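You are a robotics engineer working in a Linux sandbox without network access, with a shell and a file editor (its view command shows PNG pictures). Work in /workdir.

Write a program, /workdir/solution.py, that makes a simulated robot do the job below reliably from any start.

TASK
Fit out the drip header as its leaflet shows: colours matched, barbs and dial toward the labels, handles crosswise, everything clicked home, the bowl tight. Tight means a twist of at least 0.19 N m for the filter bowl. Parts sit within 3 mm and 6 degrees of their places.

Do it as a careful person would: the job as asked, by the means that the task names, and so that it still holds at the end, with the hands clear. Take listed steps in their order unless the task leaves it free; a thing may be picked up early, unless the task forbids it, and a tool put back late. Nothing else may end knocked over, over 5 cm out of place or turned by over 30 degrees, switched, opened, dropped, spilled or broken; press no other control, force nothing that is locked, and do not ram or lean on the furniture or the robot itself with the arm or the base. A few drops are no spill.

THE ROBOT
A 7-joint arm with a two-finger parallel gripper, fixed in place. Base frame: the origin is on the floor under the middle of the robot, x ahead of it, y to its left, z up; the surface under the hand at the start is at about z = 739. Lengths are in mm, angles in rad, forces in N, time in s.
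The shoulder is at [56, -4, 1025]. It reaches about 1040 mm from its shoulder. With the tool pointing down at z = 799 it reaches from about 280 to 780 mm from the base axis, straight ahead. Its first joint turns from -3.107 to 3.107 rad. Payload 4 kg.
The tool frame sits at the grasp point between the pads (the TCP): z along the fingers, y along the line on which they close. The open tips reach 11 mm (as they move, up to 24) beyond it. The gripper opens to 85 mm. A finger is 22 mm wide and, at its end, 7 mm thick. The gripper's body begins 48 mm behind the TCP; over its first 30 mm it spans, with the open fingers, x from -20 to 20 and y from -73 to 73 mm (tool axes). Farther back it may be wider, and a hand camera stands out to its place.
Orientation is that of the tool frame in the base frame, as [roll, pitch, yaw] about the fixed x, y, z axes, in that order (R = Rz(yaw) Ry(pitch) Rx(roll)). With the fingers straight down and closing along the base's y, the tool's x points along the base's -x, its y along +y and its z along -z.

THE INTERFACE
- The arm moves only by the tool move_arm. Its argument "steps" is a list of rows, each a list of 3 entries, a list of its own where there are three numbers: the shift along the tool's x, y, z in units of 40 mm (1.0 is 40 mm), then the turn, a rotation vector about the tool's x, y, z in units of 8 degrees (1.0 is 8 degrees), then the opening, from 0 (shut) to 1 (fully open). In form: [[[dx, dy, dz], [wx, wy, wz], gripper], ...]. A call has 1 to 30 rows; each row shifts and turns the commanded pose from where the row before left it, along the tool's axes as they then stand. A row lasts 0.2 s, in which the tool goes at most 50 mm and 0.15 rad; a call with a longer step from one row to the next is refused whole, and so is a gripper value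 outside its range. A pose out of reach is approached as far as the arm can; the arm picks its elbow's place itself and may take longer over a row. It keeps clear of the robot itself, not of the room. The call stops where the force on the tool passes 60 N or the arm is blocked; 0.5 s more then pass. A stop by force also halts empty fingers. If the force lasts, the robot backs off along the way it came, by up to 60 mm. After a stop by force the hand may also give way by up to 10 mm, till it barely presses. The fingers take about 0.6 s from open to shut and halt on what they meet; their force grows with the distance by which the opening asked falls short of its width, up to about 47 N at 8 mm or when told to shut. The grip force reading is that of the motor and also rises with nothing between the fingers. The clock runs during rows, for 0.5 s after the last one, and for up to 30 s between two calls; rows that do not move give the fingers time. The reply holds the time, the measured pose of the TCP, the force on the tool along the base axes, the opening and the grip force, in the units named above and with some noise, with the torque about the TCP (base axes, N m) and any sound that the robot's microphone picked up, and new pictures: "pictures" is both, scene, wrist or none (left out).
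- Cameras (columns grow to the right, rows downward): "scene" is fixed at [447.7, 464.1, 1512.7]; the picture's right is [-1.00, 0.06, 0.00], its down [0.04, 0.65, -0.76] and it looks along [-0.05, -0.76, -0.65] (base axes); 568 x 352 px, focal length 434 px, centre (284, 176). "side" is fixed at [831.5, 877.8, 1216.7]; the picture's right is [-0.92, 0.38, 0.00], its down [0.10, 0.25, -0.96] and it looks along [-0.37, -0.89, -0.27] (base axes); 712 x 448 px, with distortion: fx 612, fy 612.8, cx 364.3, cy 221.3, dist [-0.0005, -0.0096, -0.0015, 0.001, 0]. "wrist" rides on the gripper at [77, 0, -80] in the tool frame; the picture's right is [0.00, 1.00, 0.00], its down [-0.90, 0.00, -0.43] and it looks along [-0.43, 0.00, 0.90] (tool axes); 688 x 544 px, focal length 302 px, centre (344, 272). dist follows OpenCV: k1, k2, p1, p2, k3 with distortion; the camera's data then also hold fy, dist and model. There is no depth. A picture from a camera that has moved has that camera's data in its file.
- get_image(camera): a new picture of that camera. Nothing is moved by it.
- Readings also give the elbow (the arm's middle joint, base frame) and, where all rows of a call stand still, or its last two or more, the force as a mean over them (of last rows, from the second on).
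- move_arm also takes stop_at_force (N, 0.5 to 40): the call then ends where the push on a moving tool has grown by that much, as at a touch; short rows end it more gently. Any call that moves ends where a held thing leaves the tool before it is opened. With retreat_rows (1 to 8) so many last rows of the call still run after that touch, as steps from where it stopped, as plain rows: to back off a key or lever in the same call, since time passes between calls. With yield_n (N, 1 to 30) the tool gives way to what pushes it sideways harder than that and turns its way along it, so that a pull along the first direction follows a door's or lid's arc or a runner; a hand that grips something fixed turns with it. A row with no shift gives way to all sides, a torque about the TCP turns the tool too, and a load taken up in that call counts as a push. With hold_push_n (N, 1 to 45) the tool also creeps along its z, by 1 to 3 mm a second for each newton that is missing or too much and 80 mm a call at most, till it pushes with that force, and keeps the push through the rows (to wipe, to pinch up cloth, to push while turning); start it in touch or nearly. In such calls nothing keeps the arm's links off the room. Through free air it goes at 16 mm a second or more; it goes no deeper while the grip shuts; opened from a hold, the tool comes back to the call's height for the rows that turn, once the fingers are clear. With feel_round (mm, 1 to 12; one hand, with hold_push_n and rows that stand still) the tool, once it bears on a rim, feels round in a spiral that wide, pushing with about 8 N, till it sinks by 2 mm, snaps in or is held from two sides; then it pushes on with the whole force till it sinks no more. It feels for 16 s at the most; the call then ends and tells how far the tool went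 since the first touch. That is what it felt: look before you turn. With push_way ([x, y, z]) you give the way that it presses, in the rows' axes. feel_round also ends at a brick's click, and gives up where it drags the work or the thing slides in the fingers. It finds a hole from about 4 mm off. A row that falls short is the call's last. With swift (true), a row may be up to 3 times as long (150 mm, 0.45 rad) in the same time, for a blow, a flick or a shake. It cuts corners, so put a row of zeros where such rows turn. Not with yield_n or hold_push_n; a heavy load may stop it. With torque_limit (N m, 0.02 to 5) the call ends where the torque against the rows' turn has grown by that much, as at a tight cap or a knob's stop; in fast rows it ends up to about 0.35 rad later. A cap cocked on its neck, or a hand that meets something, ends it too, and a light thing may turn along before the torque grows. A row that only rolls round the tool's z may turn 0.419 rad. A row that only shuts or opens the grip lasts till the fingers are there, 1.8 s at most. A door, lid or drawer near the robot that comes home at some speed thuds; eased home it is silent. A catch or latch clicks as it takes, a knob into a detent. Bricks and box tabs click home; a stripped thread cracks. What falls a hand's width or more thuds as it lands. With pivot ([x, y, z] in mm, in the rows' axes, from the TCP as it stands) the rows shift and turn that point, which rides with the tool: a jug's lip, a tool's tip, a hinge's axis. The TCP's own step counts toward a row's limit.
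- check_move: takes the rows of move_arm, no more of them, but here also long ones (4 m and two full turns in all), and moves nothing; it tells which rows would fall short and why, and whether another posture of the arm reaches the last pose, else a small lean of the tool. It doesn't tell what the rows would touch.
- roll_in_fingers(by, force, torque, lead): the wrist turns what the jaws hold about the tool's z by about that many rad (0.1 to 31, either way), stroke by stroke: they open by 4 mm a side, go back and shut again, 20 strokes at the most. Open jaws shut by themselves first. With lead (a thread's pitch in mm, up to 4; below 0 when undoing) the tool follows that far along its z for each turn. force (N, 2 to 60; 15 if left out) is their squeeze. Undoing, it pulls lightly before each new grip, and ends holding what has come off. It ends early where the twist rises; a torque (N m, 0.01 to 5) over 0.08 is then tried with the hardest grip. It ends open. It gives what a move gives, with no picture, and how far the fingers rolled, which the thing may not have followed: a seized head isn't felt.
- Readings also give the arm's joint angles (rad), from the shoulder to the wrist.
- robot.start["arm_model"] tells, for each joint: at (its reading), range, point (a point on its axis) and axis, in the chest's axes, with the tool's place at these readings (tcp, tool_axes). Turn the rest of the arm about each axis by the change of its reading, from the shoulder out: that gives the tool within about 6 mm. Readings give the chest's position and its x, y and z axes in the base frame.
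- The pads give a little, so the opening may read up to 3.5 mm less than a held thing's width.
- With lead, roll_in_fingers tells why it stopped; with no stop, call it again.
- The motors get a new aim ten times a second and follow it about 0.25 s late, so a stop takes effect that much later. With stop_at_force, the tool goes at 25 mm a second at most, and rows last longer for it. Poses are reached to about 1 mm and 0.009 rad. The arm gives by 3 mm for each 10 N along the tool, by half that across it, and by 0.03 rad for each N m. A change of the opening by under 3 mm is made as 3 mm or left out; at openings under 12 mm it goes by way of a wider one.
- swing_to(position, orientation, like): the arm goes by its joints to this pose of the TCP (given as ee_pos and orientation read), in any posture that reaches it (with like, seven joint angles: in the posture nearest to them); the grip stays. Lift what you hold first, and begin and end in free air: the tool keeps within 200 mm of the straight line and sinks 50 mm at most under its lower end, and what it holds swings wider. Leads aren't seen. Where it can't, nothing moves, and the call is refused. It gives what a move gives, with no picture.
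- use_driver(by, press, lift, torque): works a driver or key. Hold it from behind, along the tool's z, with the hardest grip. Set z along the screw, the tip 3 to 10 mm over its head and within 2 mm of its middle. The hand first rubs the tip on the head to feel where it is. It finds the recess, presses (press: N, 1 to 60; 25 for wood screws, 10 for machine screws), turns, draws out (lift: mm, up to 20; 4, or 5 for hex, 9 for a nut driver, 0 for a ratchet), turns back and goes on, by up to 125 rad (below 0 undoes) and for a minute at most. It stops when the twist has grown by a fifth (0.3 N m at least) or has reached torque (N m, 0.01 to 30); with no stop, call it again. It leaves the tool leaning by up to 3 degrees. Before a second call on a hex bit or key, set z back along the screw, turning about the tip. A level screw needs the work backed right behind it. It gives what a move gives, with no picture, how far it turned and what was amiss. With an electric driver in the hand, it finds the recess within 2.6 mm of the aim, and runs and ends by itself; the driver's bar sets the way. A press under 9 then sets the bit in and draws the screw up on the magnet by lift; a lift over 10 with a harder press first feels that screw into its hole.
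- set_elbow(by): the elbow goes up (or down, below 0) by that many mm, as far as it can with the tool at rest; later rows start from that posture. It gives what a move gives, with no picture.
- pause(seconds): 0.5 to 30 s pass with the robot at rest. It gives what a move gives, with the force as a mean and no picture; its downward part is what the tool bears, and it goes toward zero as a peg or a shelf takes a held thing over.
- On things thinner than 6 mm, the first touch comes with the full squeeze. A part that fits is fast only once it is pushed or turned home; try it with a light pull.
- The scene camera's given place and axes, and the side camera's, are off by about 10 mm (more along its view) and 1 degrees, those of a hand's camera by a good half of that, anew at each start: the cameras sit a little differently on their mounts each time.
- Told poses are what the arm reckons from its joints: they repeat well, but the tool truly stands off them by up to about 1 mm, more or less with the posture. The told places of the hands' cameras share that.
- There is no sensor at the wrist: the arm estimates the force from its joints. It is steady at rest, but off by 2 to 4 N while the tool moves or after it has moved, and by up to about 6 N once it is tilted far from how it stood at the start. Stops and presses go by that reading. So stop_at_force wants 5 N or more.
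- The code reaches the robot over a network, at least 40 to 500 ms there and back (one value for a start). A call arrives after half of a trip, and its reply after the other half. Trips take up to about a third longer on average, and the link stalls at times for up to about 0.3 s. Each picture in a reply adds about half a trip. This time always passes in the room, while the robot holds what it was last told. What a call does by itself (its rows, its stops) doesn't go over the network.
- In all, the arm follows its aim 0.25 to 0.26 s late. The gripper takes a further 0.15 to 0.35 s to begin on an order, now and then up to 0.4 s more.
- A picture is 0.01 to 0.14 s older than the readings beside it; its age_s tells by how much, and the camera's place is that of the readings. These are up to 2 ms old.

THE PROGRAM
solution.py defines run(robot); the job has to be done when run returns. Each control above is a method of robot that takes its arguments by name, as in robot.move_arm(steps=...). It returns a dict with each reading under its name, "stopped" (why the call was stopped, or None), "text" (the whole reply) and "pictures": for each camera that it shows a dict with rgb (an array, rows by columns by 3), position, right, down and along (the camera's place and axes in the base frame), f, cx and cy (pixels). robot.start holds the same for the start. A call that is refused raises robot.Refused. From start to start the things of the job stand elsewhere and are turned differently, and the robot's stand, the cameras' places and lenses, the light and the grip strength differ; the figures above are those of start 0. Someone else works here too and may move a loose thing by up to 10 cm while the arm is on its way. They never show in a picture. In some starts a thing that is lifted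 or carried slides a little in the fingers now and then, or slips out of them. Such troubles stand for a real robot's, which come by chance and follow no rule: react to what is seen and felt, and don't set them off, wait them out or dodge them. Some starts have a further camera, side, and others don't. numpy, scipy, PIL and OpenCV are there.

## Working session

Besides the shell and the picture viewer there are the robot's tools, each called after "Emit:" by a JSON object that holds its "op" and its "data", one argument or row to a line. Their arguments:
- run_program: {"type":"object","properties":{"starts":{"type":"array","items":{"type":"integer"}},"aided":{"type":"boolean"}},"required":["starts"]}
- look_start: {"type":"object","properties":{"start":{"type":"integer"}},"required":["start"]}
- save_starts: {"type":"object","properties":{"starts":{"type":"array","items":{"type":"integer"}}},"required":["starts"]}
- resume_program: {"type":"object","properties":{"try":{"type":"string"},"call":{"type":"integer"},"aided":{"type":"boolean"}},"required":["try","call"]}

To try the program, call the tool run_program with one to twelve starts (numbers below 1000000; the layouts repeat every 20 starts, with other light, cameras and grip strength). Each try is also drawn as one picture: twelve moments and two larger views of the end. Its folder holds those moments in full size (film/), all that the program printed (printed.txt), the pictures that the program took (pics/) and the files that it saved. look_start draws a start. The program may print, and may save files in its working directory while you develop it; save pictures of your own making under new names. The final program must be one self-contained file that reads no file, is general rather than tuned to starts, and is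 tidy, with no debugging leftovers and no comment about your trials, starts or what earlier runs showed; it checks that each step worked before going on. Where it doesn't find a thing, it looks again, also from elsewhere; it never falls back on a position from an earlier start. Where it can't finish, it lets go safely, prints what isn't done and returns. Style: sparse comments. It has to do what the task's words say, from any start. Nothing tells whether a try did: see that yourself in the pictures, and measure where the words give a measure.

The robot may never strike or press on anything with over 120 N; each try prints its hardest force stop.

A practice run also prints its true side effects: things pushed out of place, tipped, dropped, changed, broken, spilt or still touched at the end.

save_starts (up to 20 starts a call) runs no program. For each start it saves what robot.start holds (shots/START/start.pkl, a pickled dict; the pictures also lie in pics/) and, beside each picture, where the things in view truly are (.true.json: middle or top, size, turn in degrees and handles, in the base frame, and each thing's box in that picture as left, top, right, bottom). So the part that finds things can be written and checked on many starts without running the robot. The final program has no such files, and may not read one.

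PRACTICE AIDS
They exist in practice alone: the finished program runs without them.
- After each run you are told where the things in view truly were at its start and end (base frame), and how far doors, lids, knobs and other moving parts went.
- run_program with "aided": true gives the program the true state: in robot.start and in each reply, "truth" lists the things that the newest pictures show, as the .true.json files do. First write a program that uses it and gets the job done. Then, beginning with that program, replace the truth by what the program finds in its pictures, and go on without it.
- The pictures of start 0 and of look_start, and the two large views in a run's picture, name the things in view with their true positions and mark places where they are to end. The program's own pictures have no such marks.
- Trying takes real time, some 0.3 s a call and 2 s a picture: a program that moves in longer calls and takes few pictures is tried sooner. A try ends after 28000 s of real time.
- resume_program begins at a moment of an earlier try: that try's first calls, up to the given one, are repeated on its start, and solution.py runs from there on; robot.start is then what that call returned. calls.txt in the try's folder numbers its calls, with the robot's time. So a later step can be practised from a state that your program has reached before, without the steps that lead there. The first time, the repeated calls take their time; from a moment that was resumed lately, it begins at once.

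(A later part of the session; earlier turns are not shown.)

View /tmp/wrist.png

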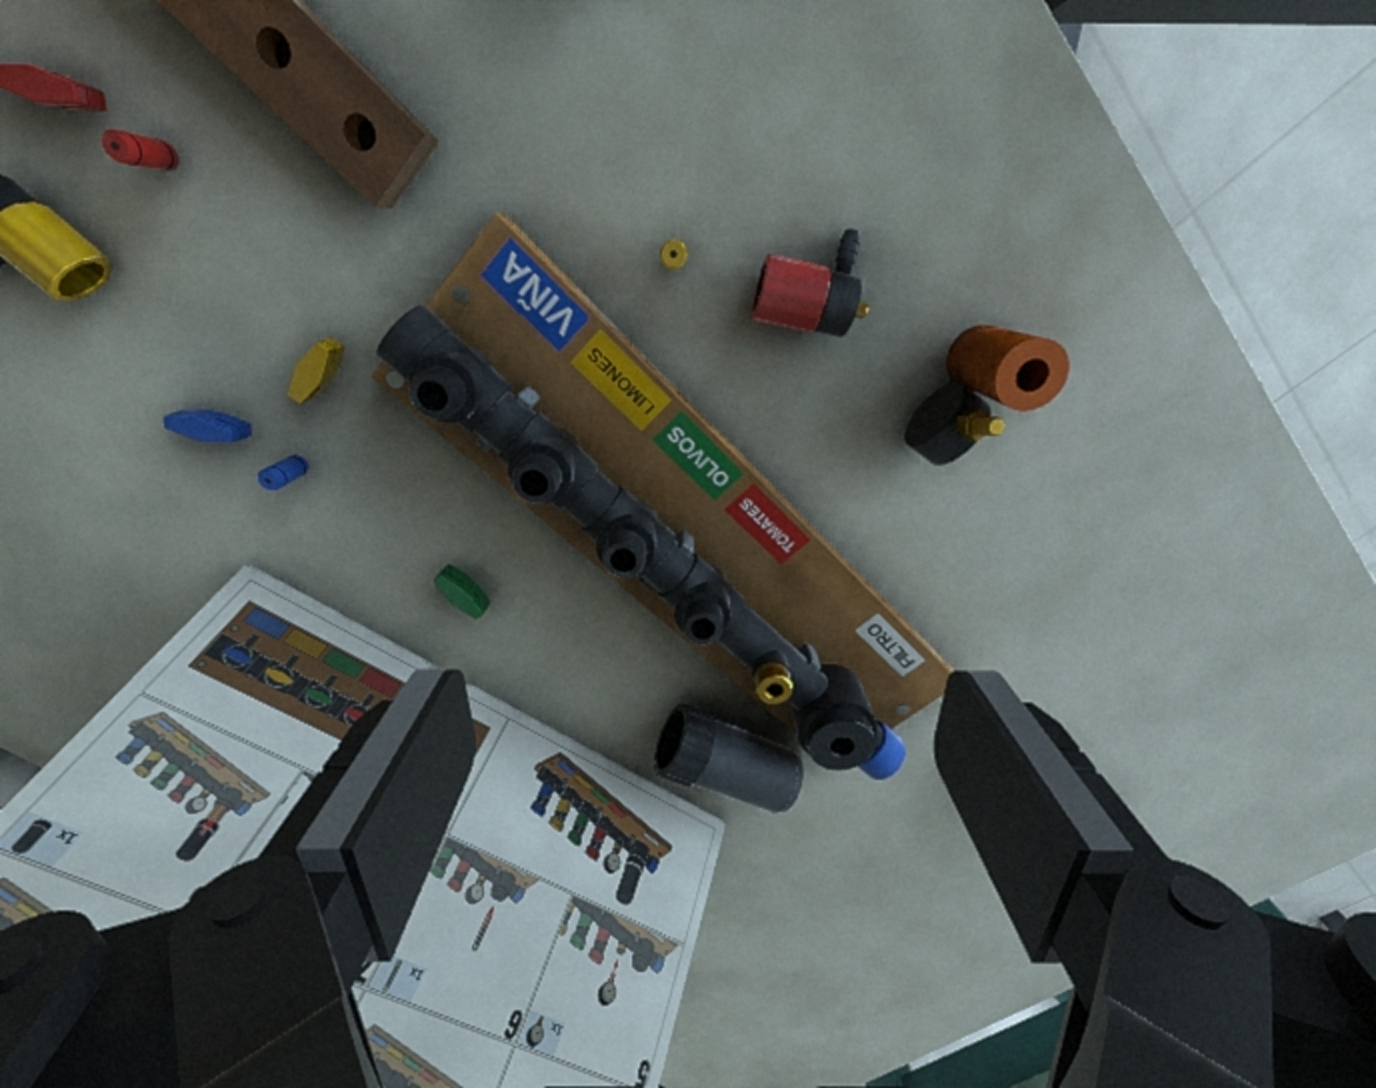

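View /tmp/scene.png

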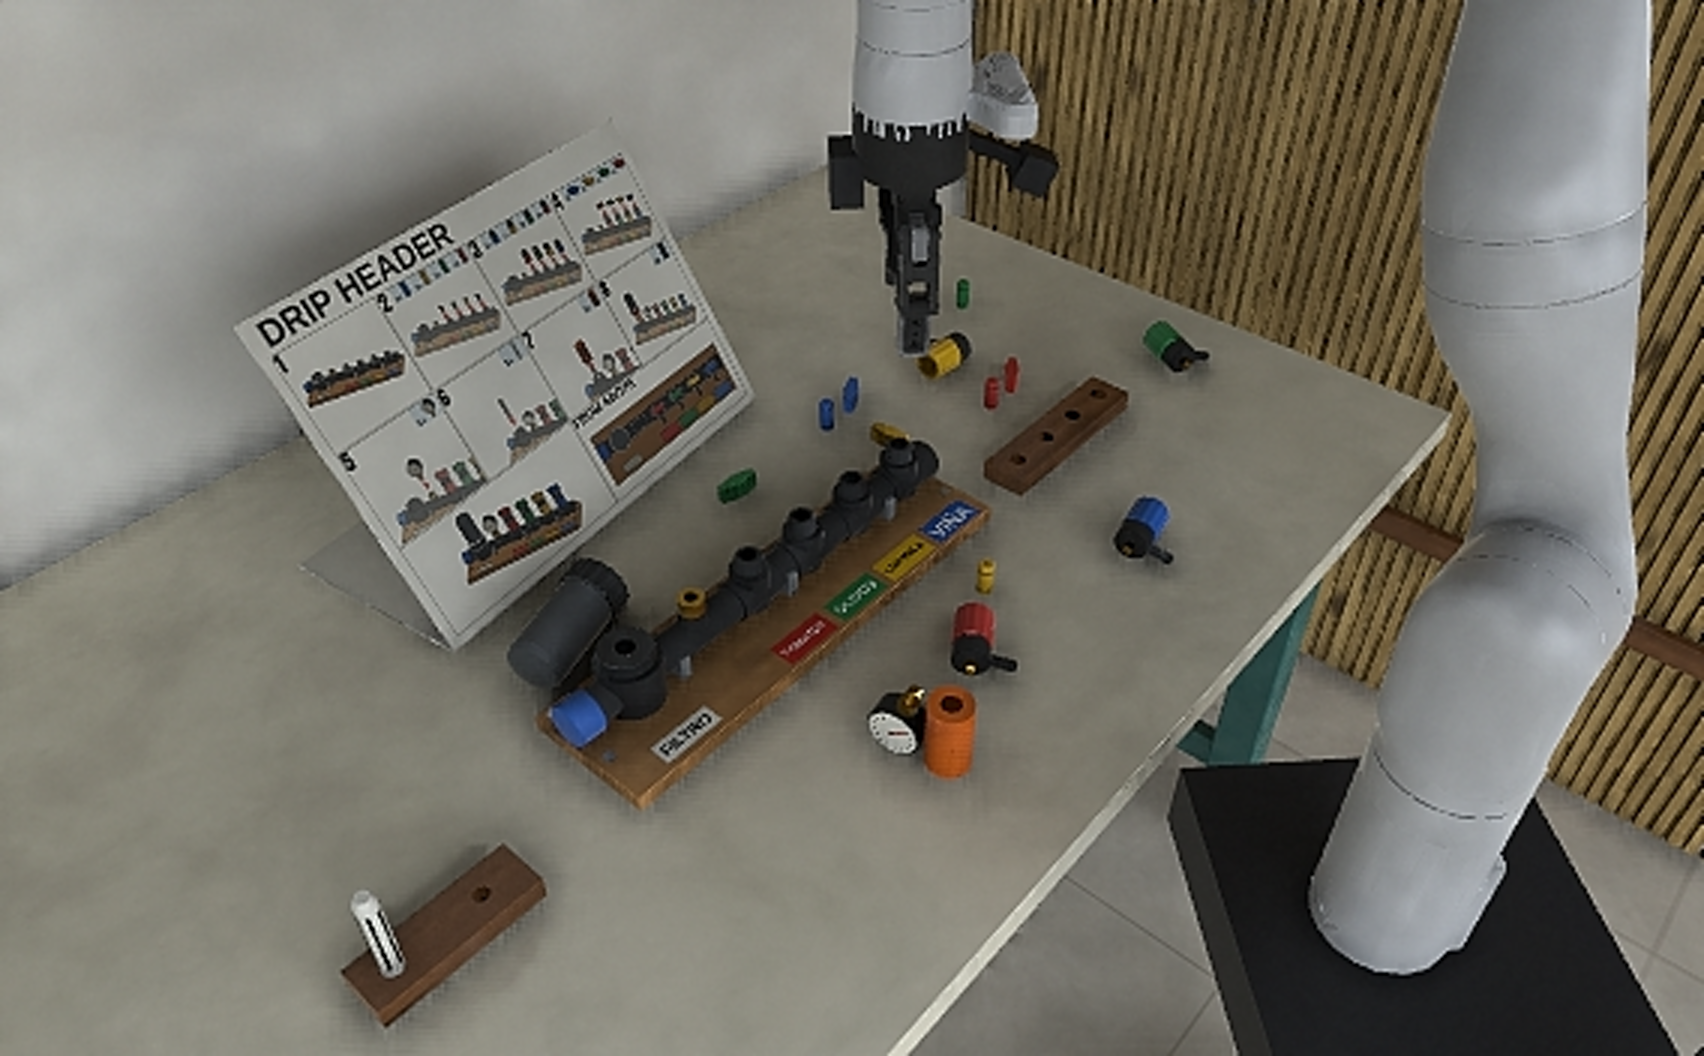

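```bash
cd /workdir && cat > /tmp/c.py <<'E'
import json, numpy as np, cv2
for s in range(20):
    T={}
    for c in ('scene','side','wrist'):
        d=json.load(open(f'shots/{s}/pics/000_{c}.true.json'))
        for t in d['things']: T[t['name']]=t
    print('---',s,len(T))
    print(' | '.join(f"{n.replace('flow cartridge','C').replace('line tap','T').replace('tap handle','H').replace('filter ','').replace('pressure ','')} {int(t['centre'][0])},{int(t['centre'][1])},{int(t['centre'][2])} y{int(t['yaw'])} t{t['tilt']}" for n,t in sorted(T.items(), key=lambda x:x[0][::-1])))
for g in range(5):
    ims=[cv2.resize(cv2.imread(f'shots/{s}/pics/000_scene.png'),None,fx=1.6,fy=1.6,interpolation=cv2.INTER_CUBIC) for s in range(4*g,4*g+4)]
    cv2.imwrite(f'/tmp/g{g}.png',np.vstack([np.hstack(ims[:2]),np.hstack(ims[2:])]))
E
python3 /tmp/c.py
```

```text
--- 0 16
red C 237,-597,755 y155 t0 | blue C 405,-573,755 y-20 t0 | green C 241,-787,755 y57 t0 | yellow C 282,-332,755 y-163 t0 | gauge 369,-170,773 y-34 t165 | red H 210,-639,747 y-101 t0 | blue H 378,-617,747 y-102 t0 | green H 494,-480,747 y39 t0 | yellow H 345,-543,747 y140 t0 | spine 717,3,791 y-135 t0 | disc pack 336,-152,771 y-140 t0 | bowl 632,-289,766 y62 t92 | red T 294,-254,753 y168 t90 | blue T 129,-375,753 y146 t90 | green T 26,-664,753 y-163 t90 | yellow T 280,-679,753 y-49 t90
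--- 1 16
red C 625,-240,755 y67 t0 | blue C 610,-284,755 y95 t0 | green C 401,-20,755 y-31 t0 | yellow C 539,-379,755 y-82 t0 | gauge 400,424,750 y84 t90 | red H 562,-569,747 y148 t0 | blue H 521,-431,747 y-155 t0 | green H 373,-304,747 y152 t0 | yellow H 757,-293,747 y148 t0 | spine 512,348,791 y-95 t0 | disc pack 600,23,771 y22 t0 | bowl 611,292,766 y94 t92 | red T 596,-340,753 y91 t90 | blue T 245,-366,753 y-66 t90 | green T 627,-427,753 y-90 t90 | yellow T 613,-113,753 y70 t90
--- 2 16
red C 271,-573,755 y-103 t0 | blue C 251,-418,755 y-68 t0 | green C -22,-499,755 y104 t0 | yellow C 129,-454,755 y161 t0 | gauge 806,-280,750 y-51 t90 | red H 51,-439,747 y119 t0 | blue H 280,-252,747 y-128 t0 | green H 140,-398,747 y-49 t0 | yellow H 201,-389,747 y-147 t0 | spine 613,-12,791 y-106 t0 | disc pack 543,-429,771 y165 t0 | bowl 656,-205,766 y160 t92 | red T 208,-783,753 y43 t90 | blue T 203,-669,753 y-79 t90 | green T 26,-708,753 y-19 t90 | yellow T 382,-756,753 y-127 t90
--- 3 16
red C 315,-415,755 y120 t0 | blue C 285,-670,755 y-21 t0 | green C 441,-565,755 y64 t0 | yellow C 336,-679,755 y52 t0 | gauge 782,-32,750 y124 t90 | red H 24,-721,747 y-103 t0 | blue H 162,-480,747 y170 t0 | green H 242,-712,747 y145 t0 | yellow H 357,-834,747 y-150 t0 | spine 648,-82,791 y-110 t0 | disc pack 553,-457,771 y-97 t0 | bowl 419,-185,766 y73 t92 | red T 365,-630,753 y-118 t90 | blue T 487,-517,753 y176 t90 | green T 308,-737,753 y130 t90 | yellow T 88,-430,753 y-159 t90
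--- 4 16
red C 518,-486,755 y-177 t0 | blue C 530,-269,755 y112 t0 | green C 595,-46,755 y-21 t0 | yellow C 476,-536,755 y80 t0 | gauge 403,191,750 y-30 t90 | red H 741,-178,747 y23 t0 | blue H 388,-295,747 y-96 t0 | green H 300,-88,747 y81 t0 | yellow H 373,-46,747 y20 t0 | spine 561,287,791 y-60 t0 | disc pack 361,71,771 y-177 t0 | bowl 555,458,766 y73 t92 | red T 630,-157,753 y84 t90 | blue T 291,-352,753 y168 t90 | green T 295,-226,753 y-165 t90 | yellow T 702,-404,753 y142 t90
--- 5 16
red C 308,-485,755 y103 t0 | blue C 211,-242,755 y64 t0 | green C 153,-649,755 y-151 t0 | yellow C 85,-509,755 y-113 t0 | gauge 503,-56,750 y-61 t90 | red H 301,-630,747 y-1 t0 | blue H 161,-359,747 y-159 t0 | green H 213,-617,747 y-97 t0 | yellow H 337,-799,747 y-29 t0 | spine 739,-102,791 y-133 t0 | disc pack 775,-174,771 y132 t0 | bowl 632,-314,766 y105 t92 | red T 423,-470,757 y-57 t88 | blue T 361,-555,753 y-107 t90 | green T 417,-651,753 y-107 t90 | yellow T 256,-330,753 y47 t90
--- 6 16
red C 680,-309,755 y98 t0 | blue C 589,-44,755 y-4 t0 | green C 760,-327,755 y15 t0 | yellow C 477,-526,755 y172 t0 | gauge 537,476,750 y69 t90 | red H 653,-180,747 y-110 t0 | blue H 569,-422,747 y-142 t0 | green H 656,-19,747 y159 t0 | yellow H 597,-92,747 y94 t0 | spine 482,379,791 y-103 t0 | disc pack 289,307,771 y59 t0 | bowl 698,256,766 y-112 t92 | red T 579,-167,757 y0 t88 | blue T 368,-458,753 y46 t90 | green T 572,-286,753 y155 t90 | yellow T 400,-52,758 y-140 t90
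--- 7 16
red C 32,-495,755 y90 t0 | blue C 73,-405,755 y-29 t0 | green C 394,-644,755 y143 t0 | yellow C 267,-800,755 y-176 t0 | gauge 528,-396,750 y-45 t90 | red H 293,-329,747 y-140 t0 | blue H 379,-544,747 y131 t0 | green H 142,-667,747 y34 t0 | yellow H 332,-243,747 y161 t0 | spine 705,-56,791 y-148 t0 | disc pack 663,-241,771 y-137 t0 | bowl 513,-50,766 y-9 t92 | red T 425,-507,753 y-106 t90 | blue T 201,-761,753 y146 t90 | green T 199,-618,753 y-129 t90 | yellow T 279,-568,753 y42 t90
--- 8 16
red C 558,-408,755 y-111 t0 | blue C 576,-461,755 y-96 t0 | green C 385,-479,755 y5 t0 | yellow C 644,-233,755 y180 t0 | gauge 536,284,750 y105 t90 | red H 549,-577,747 y-28 t0 | blue H 388,-90,747 y-155 t0 | green H 587,-302,747 y-4 t0 | yellow H 591,-247,747 y79 t0 | spine 385,282,791 y-115 t0 | disc pack 413,-3,771 y62 t0 | bowl 667,310,766 y64 t92 | red T 647,-76,753 y27 t90 | blue T 656,-403,753 y178 t90 | green T 671,-297,753 y-161 t90 | yellow T 363,-214,753 y23 t90
--- 9 16
red C 248,-801,755 y-9 t0 | blue C 306,-305,755 y161 t0 | green C 228,-643,755 y-62 t0 | yellow C 153,-663,755 y170 t0 | gauge 360,-235,750 y-94 t90 | red H 106,-539,747 y40 t0 | blue H 484,-448,747 y-179 t0 | green H 176,-414,747 y-173 t0 | yellow H 449,-491,747 y-22 t0 | spine 608,-63,791 y-107 t0 | disc pack 664,-276,771 y86 t0 | bowl 764,-113,766 y-37 t92 | red T 209,-708,753 y-31 t90 | blue T 296,-661,753 y-157 t90 | green T 1,-718,753 y-51 t90 | yellow T 91,-831,753 y-20 t90
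--- 10 16
red C 554,106,755 y148 t0 | blue C 451,177,755 y7 t0 | green C 595,355,755 y-179 t0 | yellow C 574,194,755 y-86 t0 | gauge 398,405,750 y127 t90 | red H 633,164,747 y97 t0 | blue H 439,-83,747 y-17 t0 | green H 615,-23,747 y49 t0 | yellow H 520,-6,747 y-53 t0 | spine 422,710,791 y-118 t0 | disc pack 417,520,771 y-148 t0 | bowl 614,506,766 y47 t92 | red T 370,73,753 y65 t90 | blue T 324,274,753 y-135 t90 | green T 565,-122,753 y163 t90 | yellow T 796,13,753 y23 t90
--- 11 16
red C 749,-196,755 y-104 t0 | blue C 427,-345,755 y-173 t0 | green C 703,-116,755 y60 t0 | yellow C 387,14,755 y112 t0 | gauge 437,116,750 y-9 t90 | red H 563,-379,747 y100 t0 | blue H 456,-22,747 y40 t0 | green H 633,-298,747 y85 t0 | yellow H 642,-361,747 y102 t0 | spine 504,436,791 y-77 t0 | disc pack 438,233,771 y-48 t0 | bowl 689,514,766 y-99 t92 | red T 634,-189,753 y-178 t90 | blue T 644,-467,753 y-102 t90 | green T 720,-354,753 y-37 t90 | yellow T 545,-519,753 y-14 t90
--- 12 16
red C 406,-373,755 y-133 t0 | blue C 603,-429,755 y-159 t0 | green C 427,-137,755 y174 t0 | yellow C 431,-100,755 y-3 t0 | gauge 638,238,758 y-144 t75 | red H 586,-240,747 y37 t0 | blue H 659,-367,747 y-85 t0 | green H 424,-313,747 y81 t0 | yellow H 650,74,747 y87 t0 | spine 373,327,791 y-61 t0 | disc pack 365,-1,771 y154 t0 | bowl 617,432,766 y58 t92 | red T 740,-351,753 y55 t90 | blue T 674,-232,753 y24 t90 | green T 650,-505,753 y63 t90 | yellow T 504,-538,753 y99 t90
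--- 13 16
red C 310,-98,755 y-140 t0 | blue C 564,-188,755 y-159 t0 | green C 627,-221,755 y1 t0 | yellow C 701,-307,755 y146 t0 | gauge 349,190,750 y142 t90 | red H 755,-276,747 y84 t0 | blue H 638,151,747 y94 t0 | green H 330,-300,747 y-84 t0 | yellow H 355,-51,747 y5 t0 | spine 436,501,791 y-120 t0 | disc pack 554,534,771 y-42 t0 | bowl 658,243,766 y52 t92 | red T 795,-156,753 y143 t90 | blue T 634,68,756 y-42 t88 | green T 604,-307,753 y179 t90 | yellow T 444,37,753 y-158 t90
--- 14 16
red C 304,-479,755 y-149 t0 | blue C 271,-367,755 y-74 t0 | green C 134,-493,755 y176 t0 | yellow C 103,-660,755 y-144 t0 | gauge 514,-122,750 y-114 t90 | red H 30,-613,747 y15 t0 | blue H 208,-683,747 y117 t0 | green H 442,-790,747 y145 t0 | yellow H 317,-325,747 y176 t0 | spine 648,51,791 y-153 t0 | disc pack 690,-76,771 y-108 t0 | bowl 646,-265,766 y34 t92 | red T 444,-440,756 y18 t92 | blue T 266,-606,753 y107 t90 | green T 146,-398,753 y103 t90 | yellow T 561,-363,753 y-33 t90
--- 15 16
red C 767,-270,755 y-176 t0 | blue C 646,-227,755 y70 t0 | green C 676,-385,755 y-35 t0 | yellow C 817,-156,755 y-76 t0 | gauge 604,180,750 y69 t90 | red H 403,-66,747 y8 t0 | blue H 393,-15,747 y-37 t0 | green H 288,-225,747 y74 t0 | yellow H 393,-369,747 y-156 t0 | spine 454,427,791 y-91 t0 | disc pack 605,365,771 y113 t0 | bowl 559,612,766 y-138 t92 | red T 297,-87,753 y125 t90 | blue T 380,-240,753 y-89 t90 | green T 552,-456,753 y134 t90 | yellow T 631,-156,753 y73 t90
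--- 16 16
red C 487,-529,755 y176 t0 | blue C 158,-701,755 y-131 t0 | green C 204,-696,755 y53 t0 | yellow C 507,-613,755 y-60 t0 | gauge 755,2,750 y-32 t90 | red H 86,-583,747 y64 t0 | blue H 408,-285,747 y155 t0 | green H 366,-220,747 y34 t0 | yellow H 392,-636,747 y10 t0 | spine 675,-60,791 y-132 t0 | disc pack 623,-352,771 y31 t0 | bowl 786,-225,766 y-18 t92 | red T 430,-567,753 y-125 t90 | blue T 285,-330,753 y-69 t90 | green T 312,-662,753 y-6 t90 | yellow T 546,-479,753 y105 t90
--- 17 16
red C 517,-126,755 y-141 t0 | blue C 639,-367,755 y3 t0 | green C 566,-351,755 y-133 t0 | yellow C 823,-130,755 y124 t0 | gauge 399,229,750 y67 t90 | red H 570,-143,747 y62 t0 | blue H 528,-297,747 y17 t0 | green H 420,-75,747 y93 t0 | yellow H 625,-15,747 y-107 t0 | spine 509,472,791 y-87 t0 | disc pack 685,432,771 y-36 t0 | bowl 323,337,766 y100 t92 | red T 254,-130,753 y158 t90 | blue T 765,-273,753 y-134 t90 | green T 325,-301,753 y116 t90 | yellow T 581,85,753 y157 t90
--- 18 16
red C 523,-126,755 y3 t0 | blue C 710,-104,755 y29 t0 | green C 386,102,755 y-109 t0 | yellow C 707,-249,755 y4 t0 | gauge 359,214,750 y-136 t90 | red H 626,-221,747 y-103 t0 | blue H 615,-287,747 y-127 t0 | green H 611,-49,747 y158 t0 | yellow H 361,-117,747 y-26 t0 | spine 348,519,791 y-102 t0 | disc pack 676,444,771 y168 t0 | bowl 517,456,766 y-175 t92 | red T 315,-10,753 y143 t90 | blue T 542,-203,753 y88 t90 | green T 345,-298,753 y44 t90 | yellow T 586,69,753 y104 t90
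--- 19 16
red C 567,-29,755 y100 t0 | blue C 527,-236,755 y-19 t0 | green C 748,-152,755 y156 t0 | yellow C 354,-226,755 y139 t0 | gauge 469,387,750 y77 t90 | red H 271,-87,747 y-81 t0 | blue H 393,-55,747 y-55 t0 | green H 542,-135,747 y139 t0 | yellow H 689,-329,747 y71 t0 | spine 564,393,791 y-79 t0 | disc pack 603,47,771 y168 t0 | bowl 352,355,766 y-153 t92 | red T 573,-448,753 y15 t90 | blue T 598,-287,753 y-40 t90 | green T 463,-435,753 y38 t90 | yellow T 637,-98,753 y-48 t90
```

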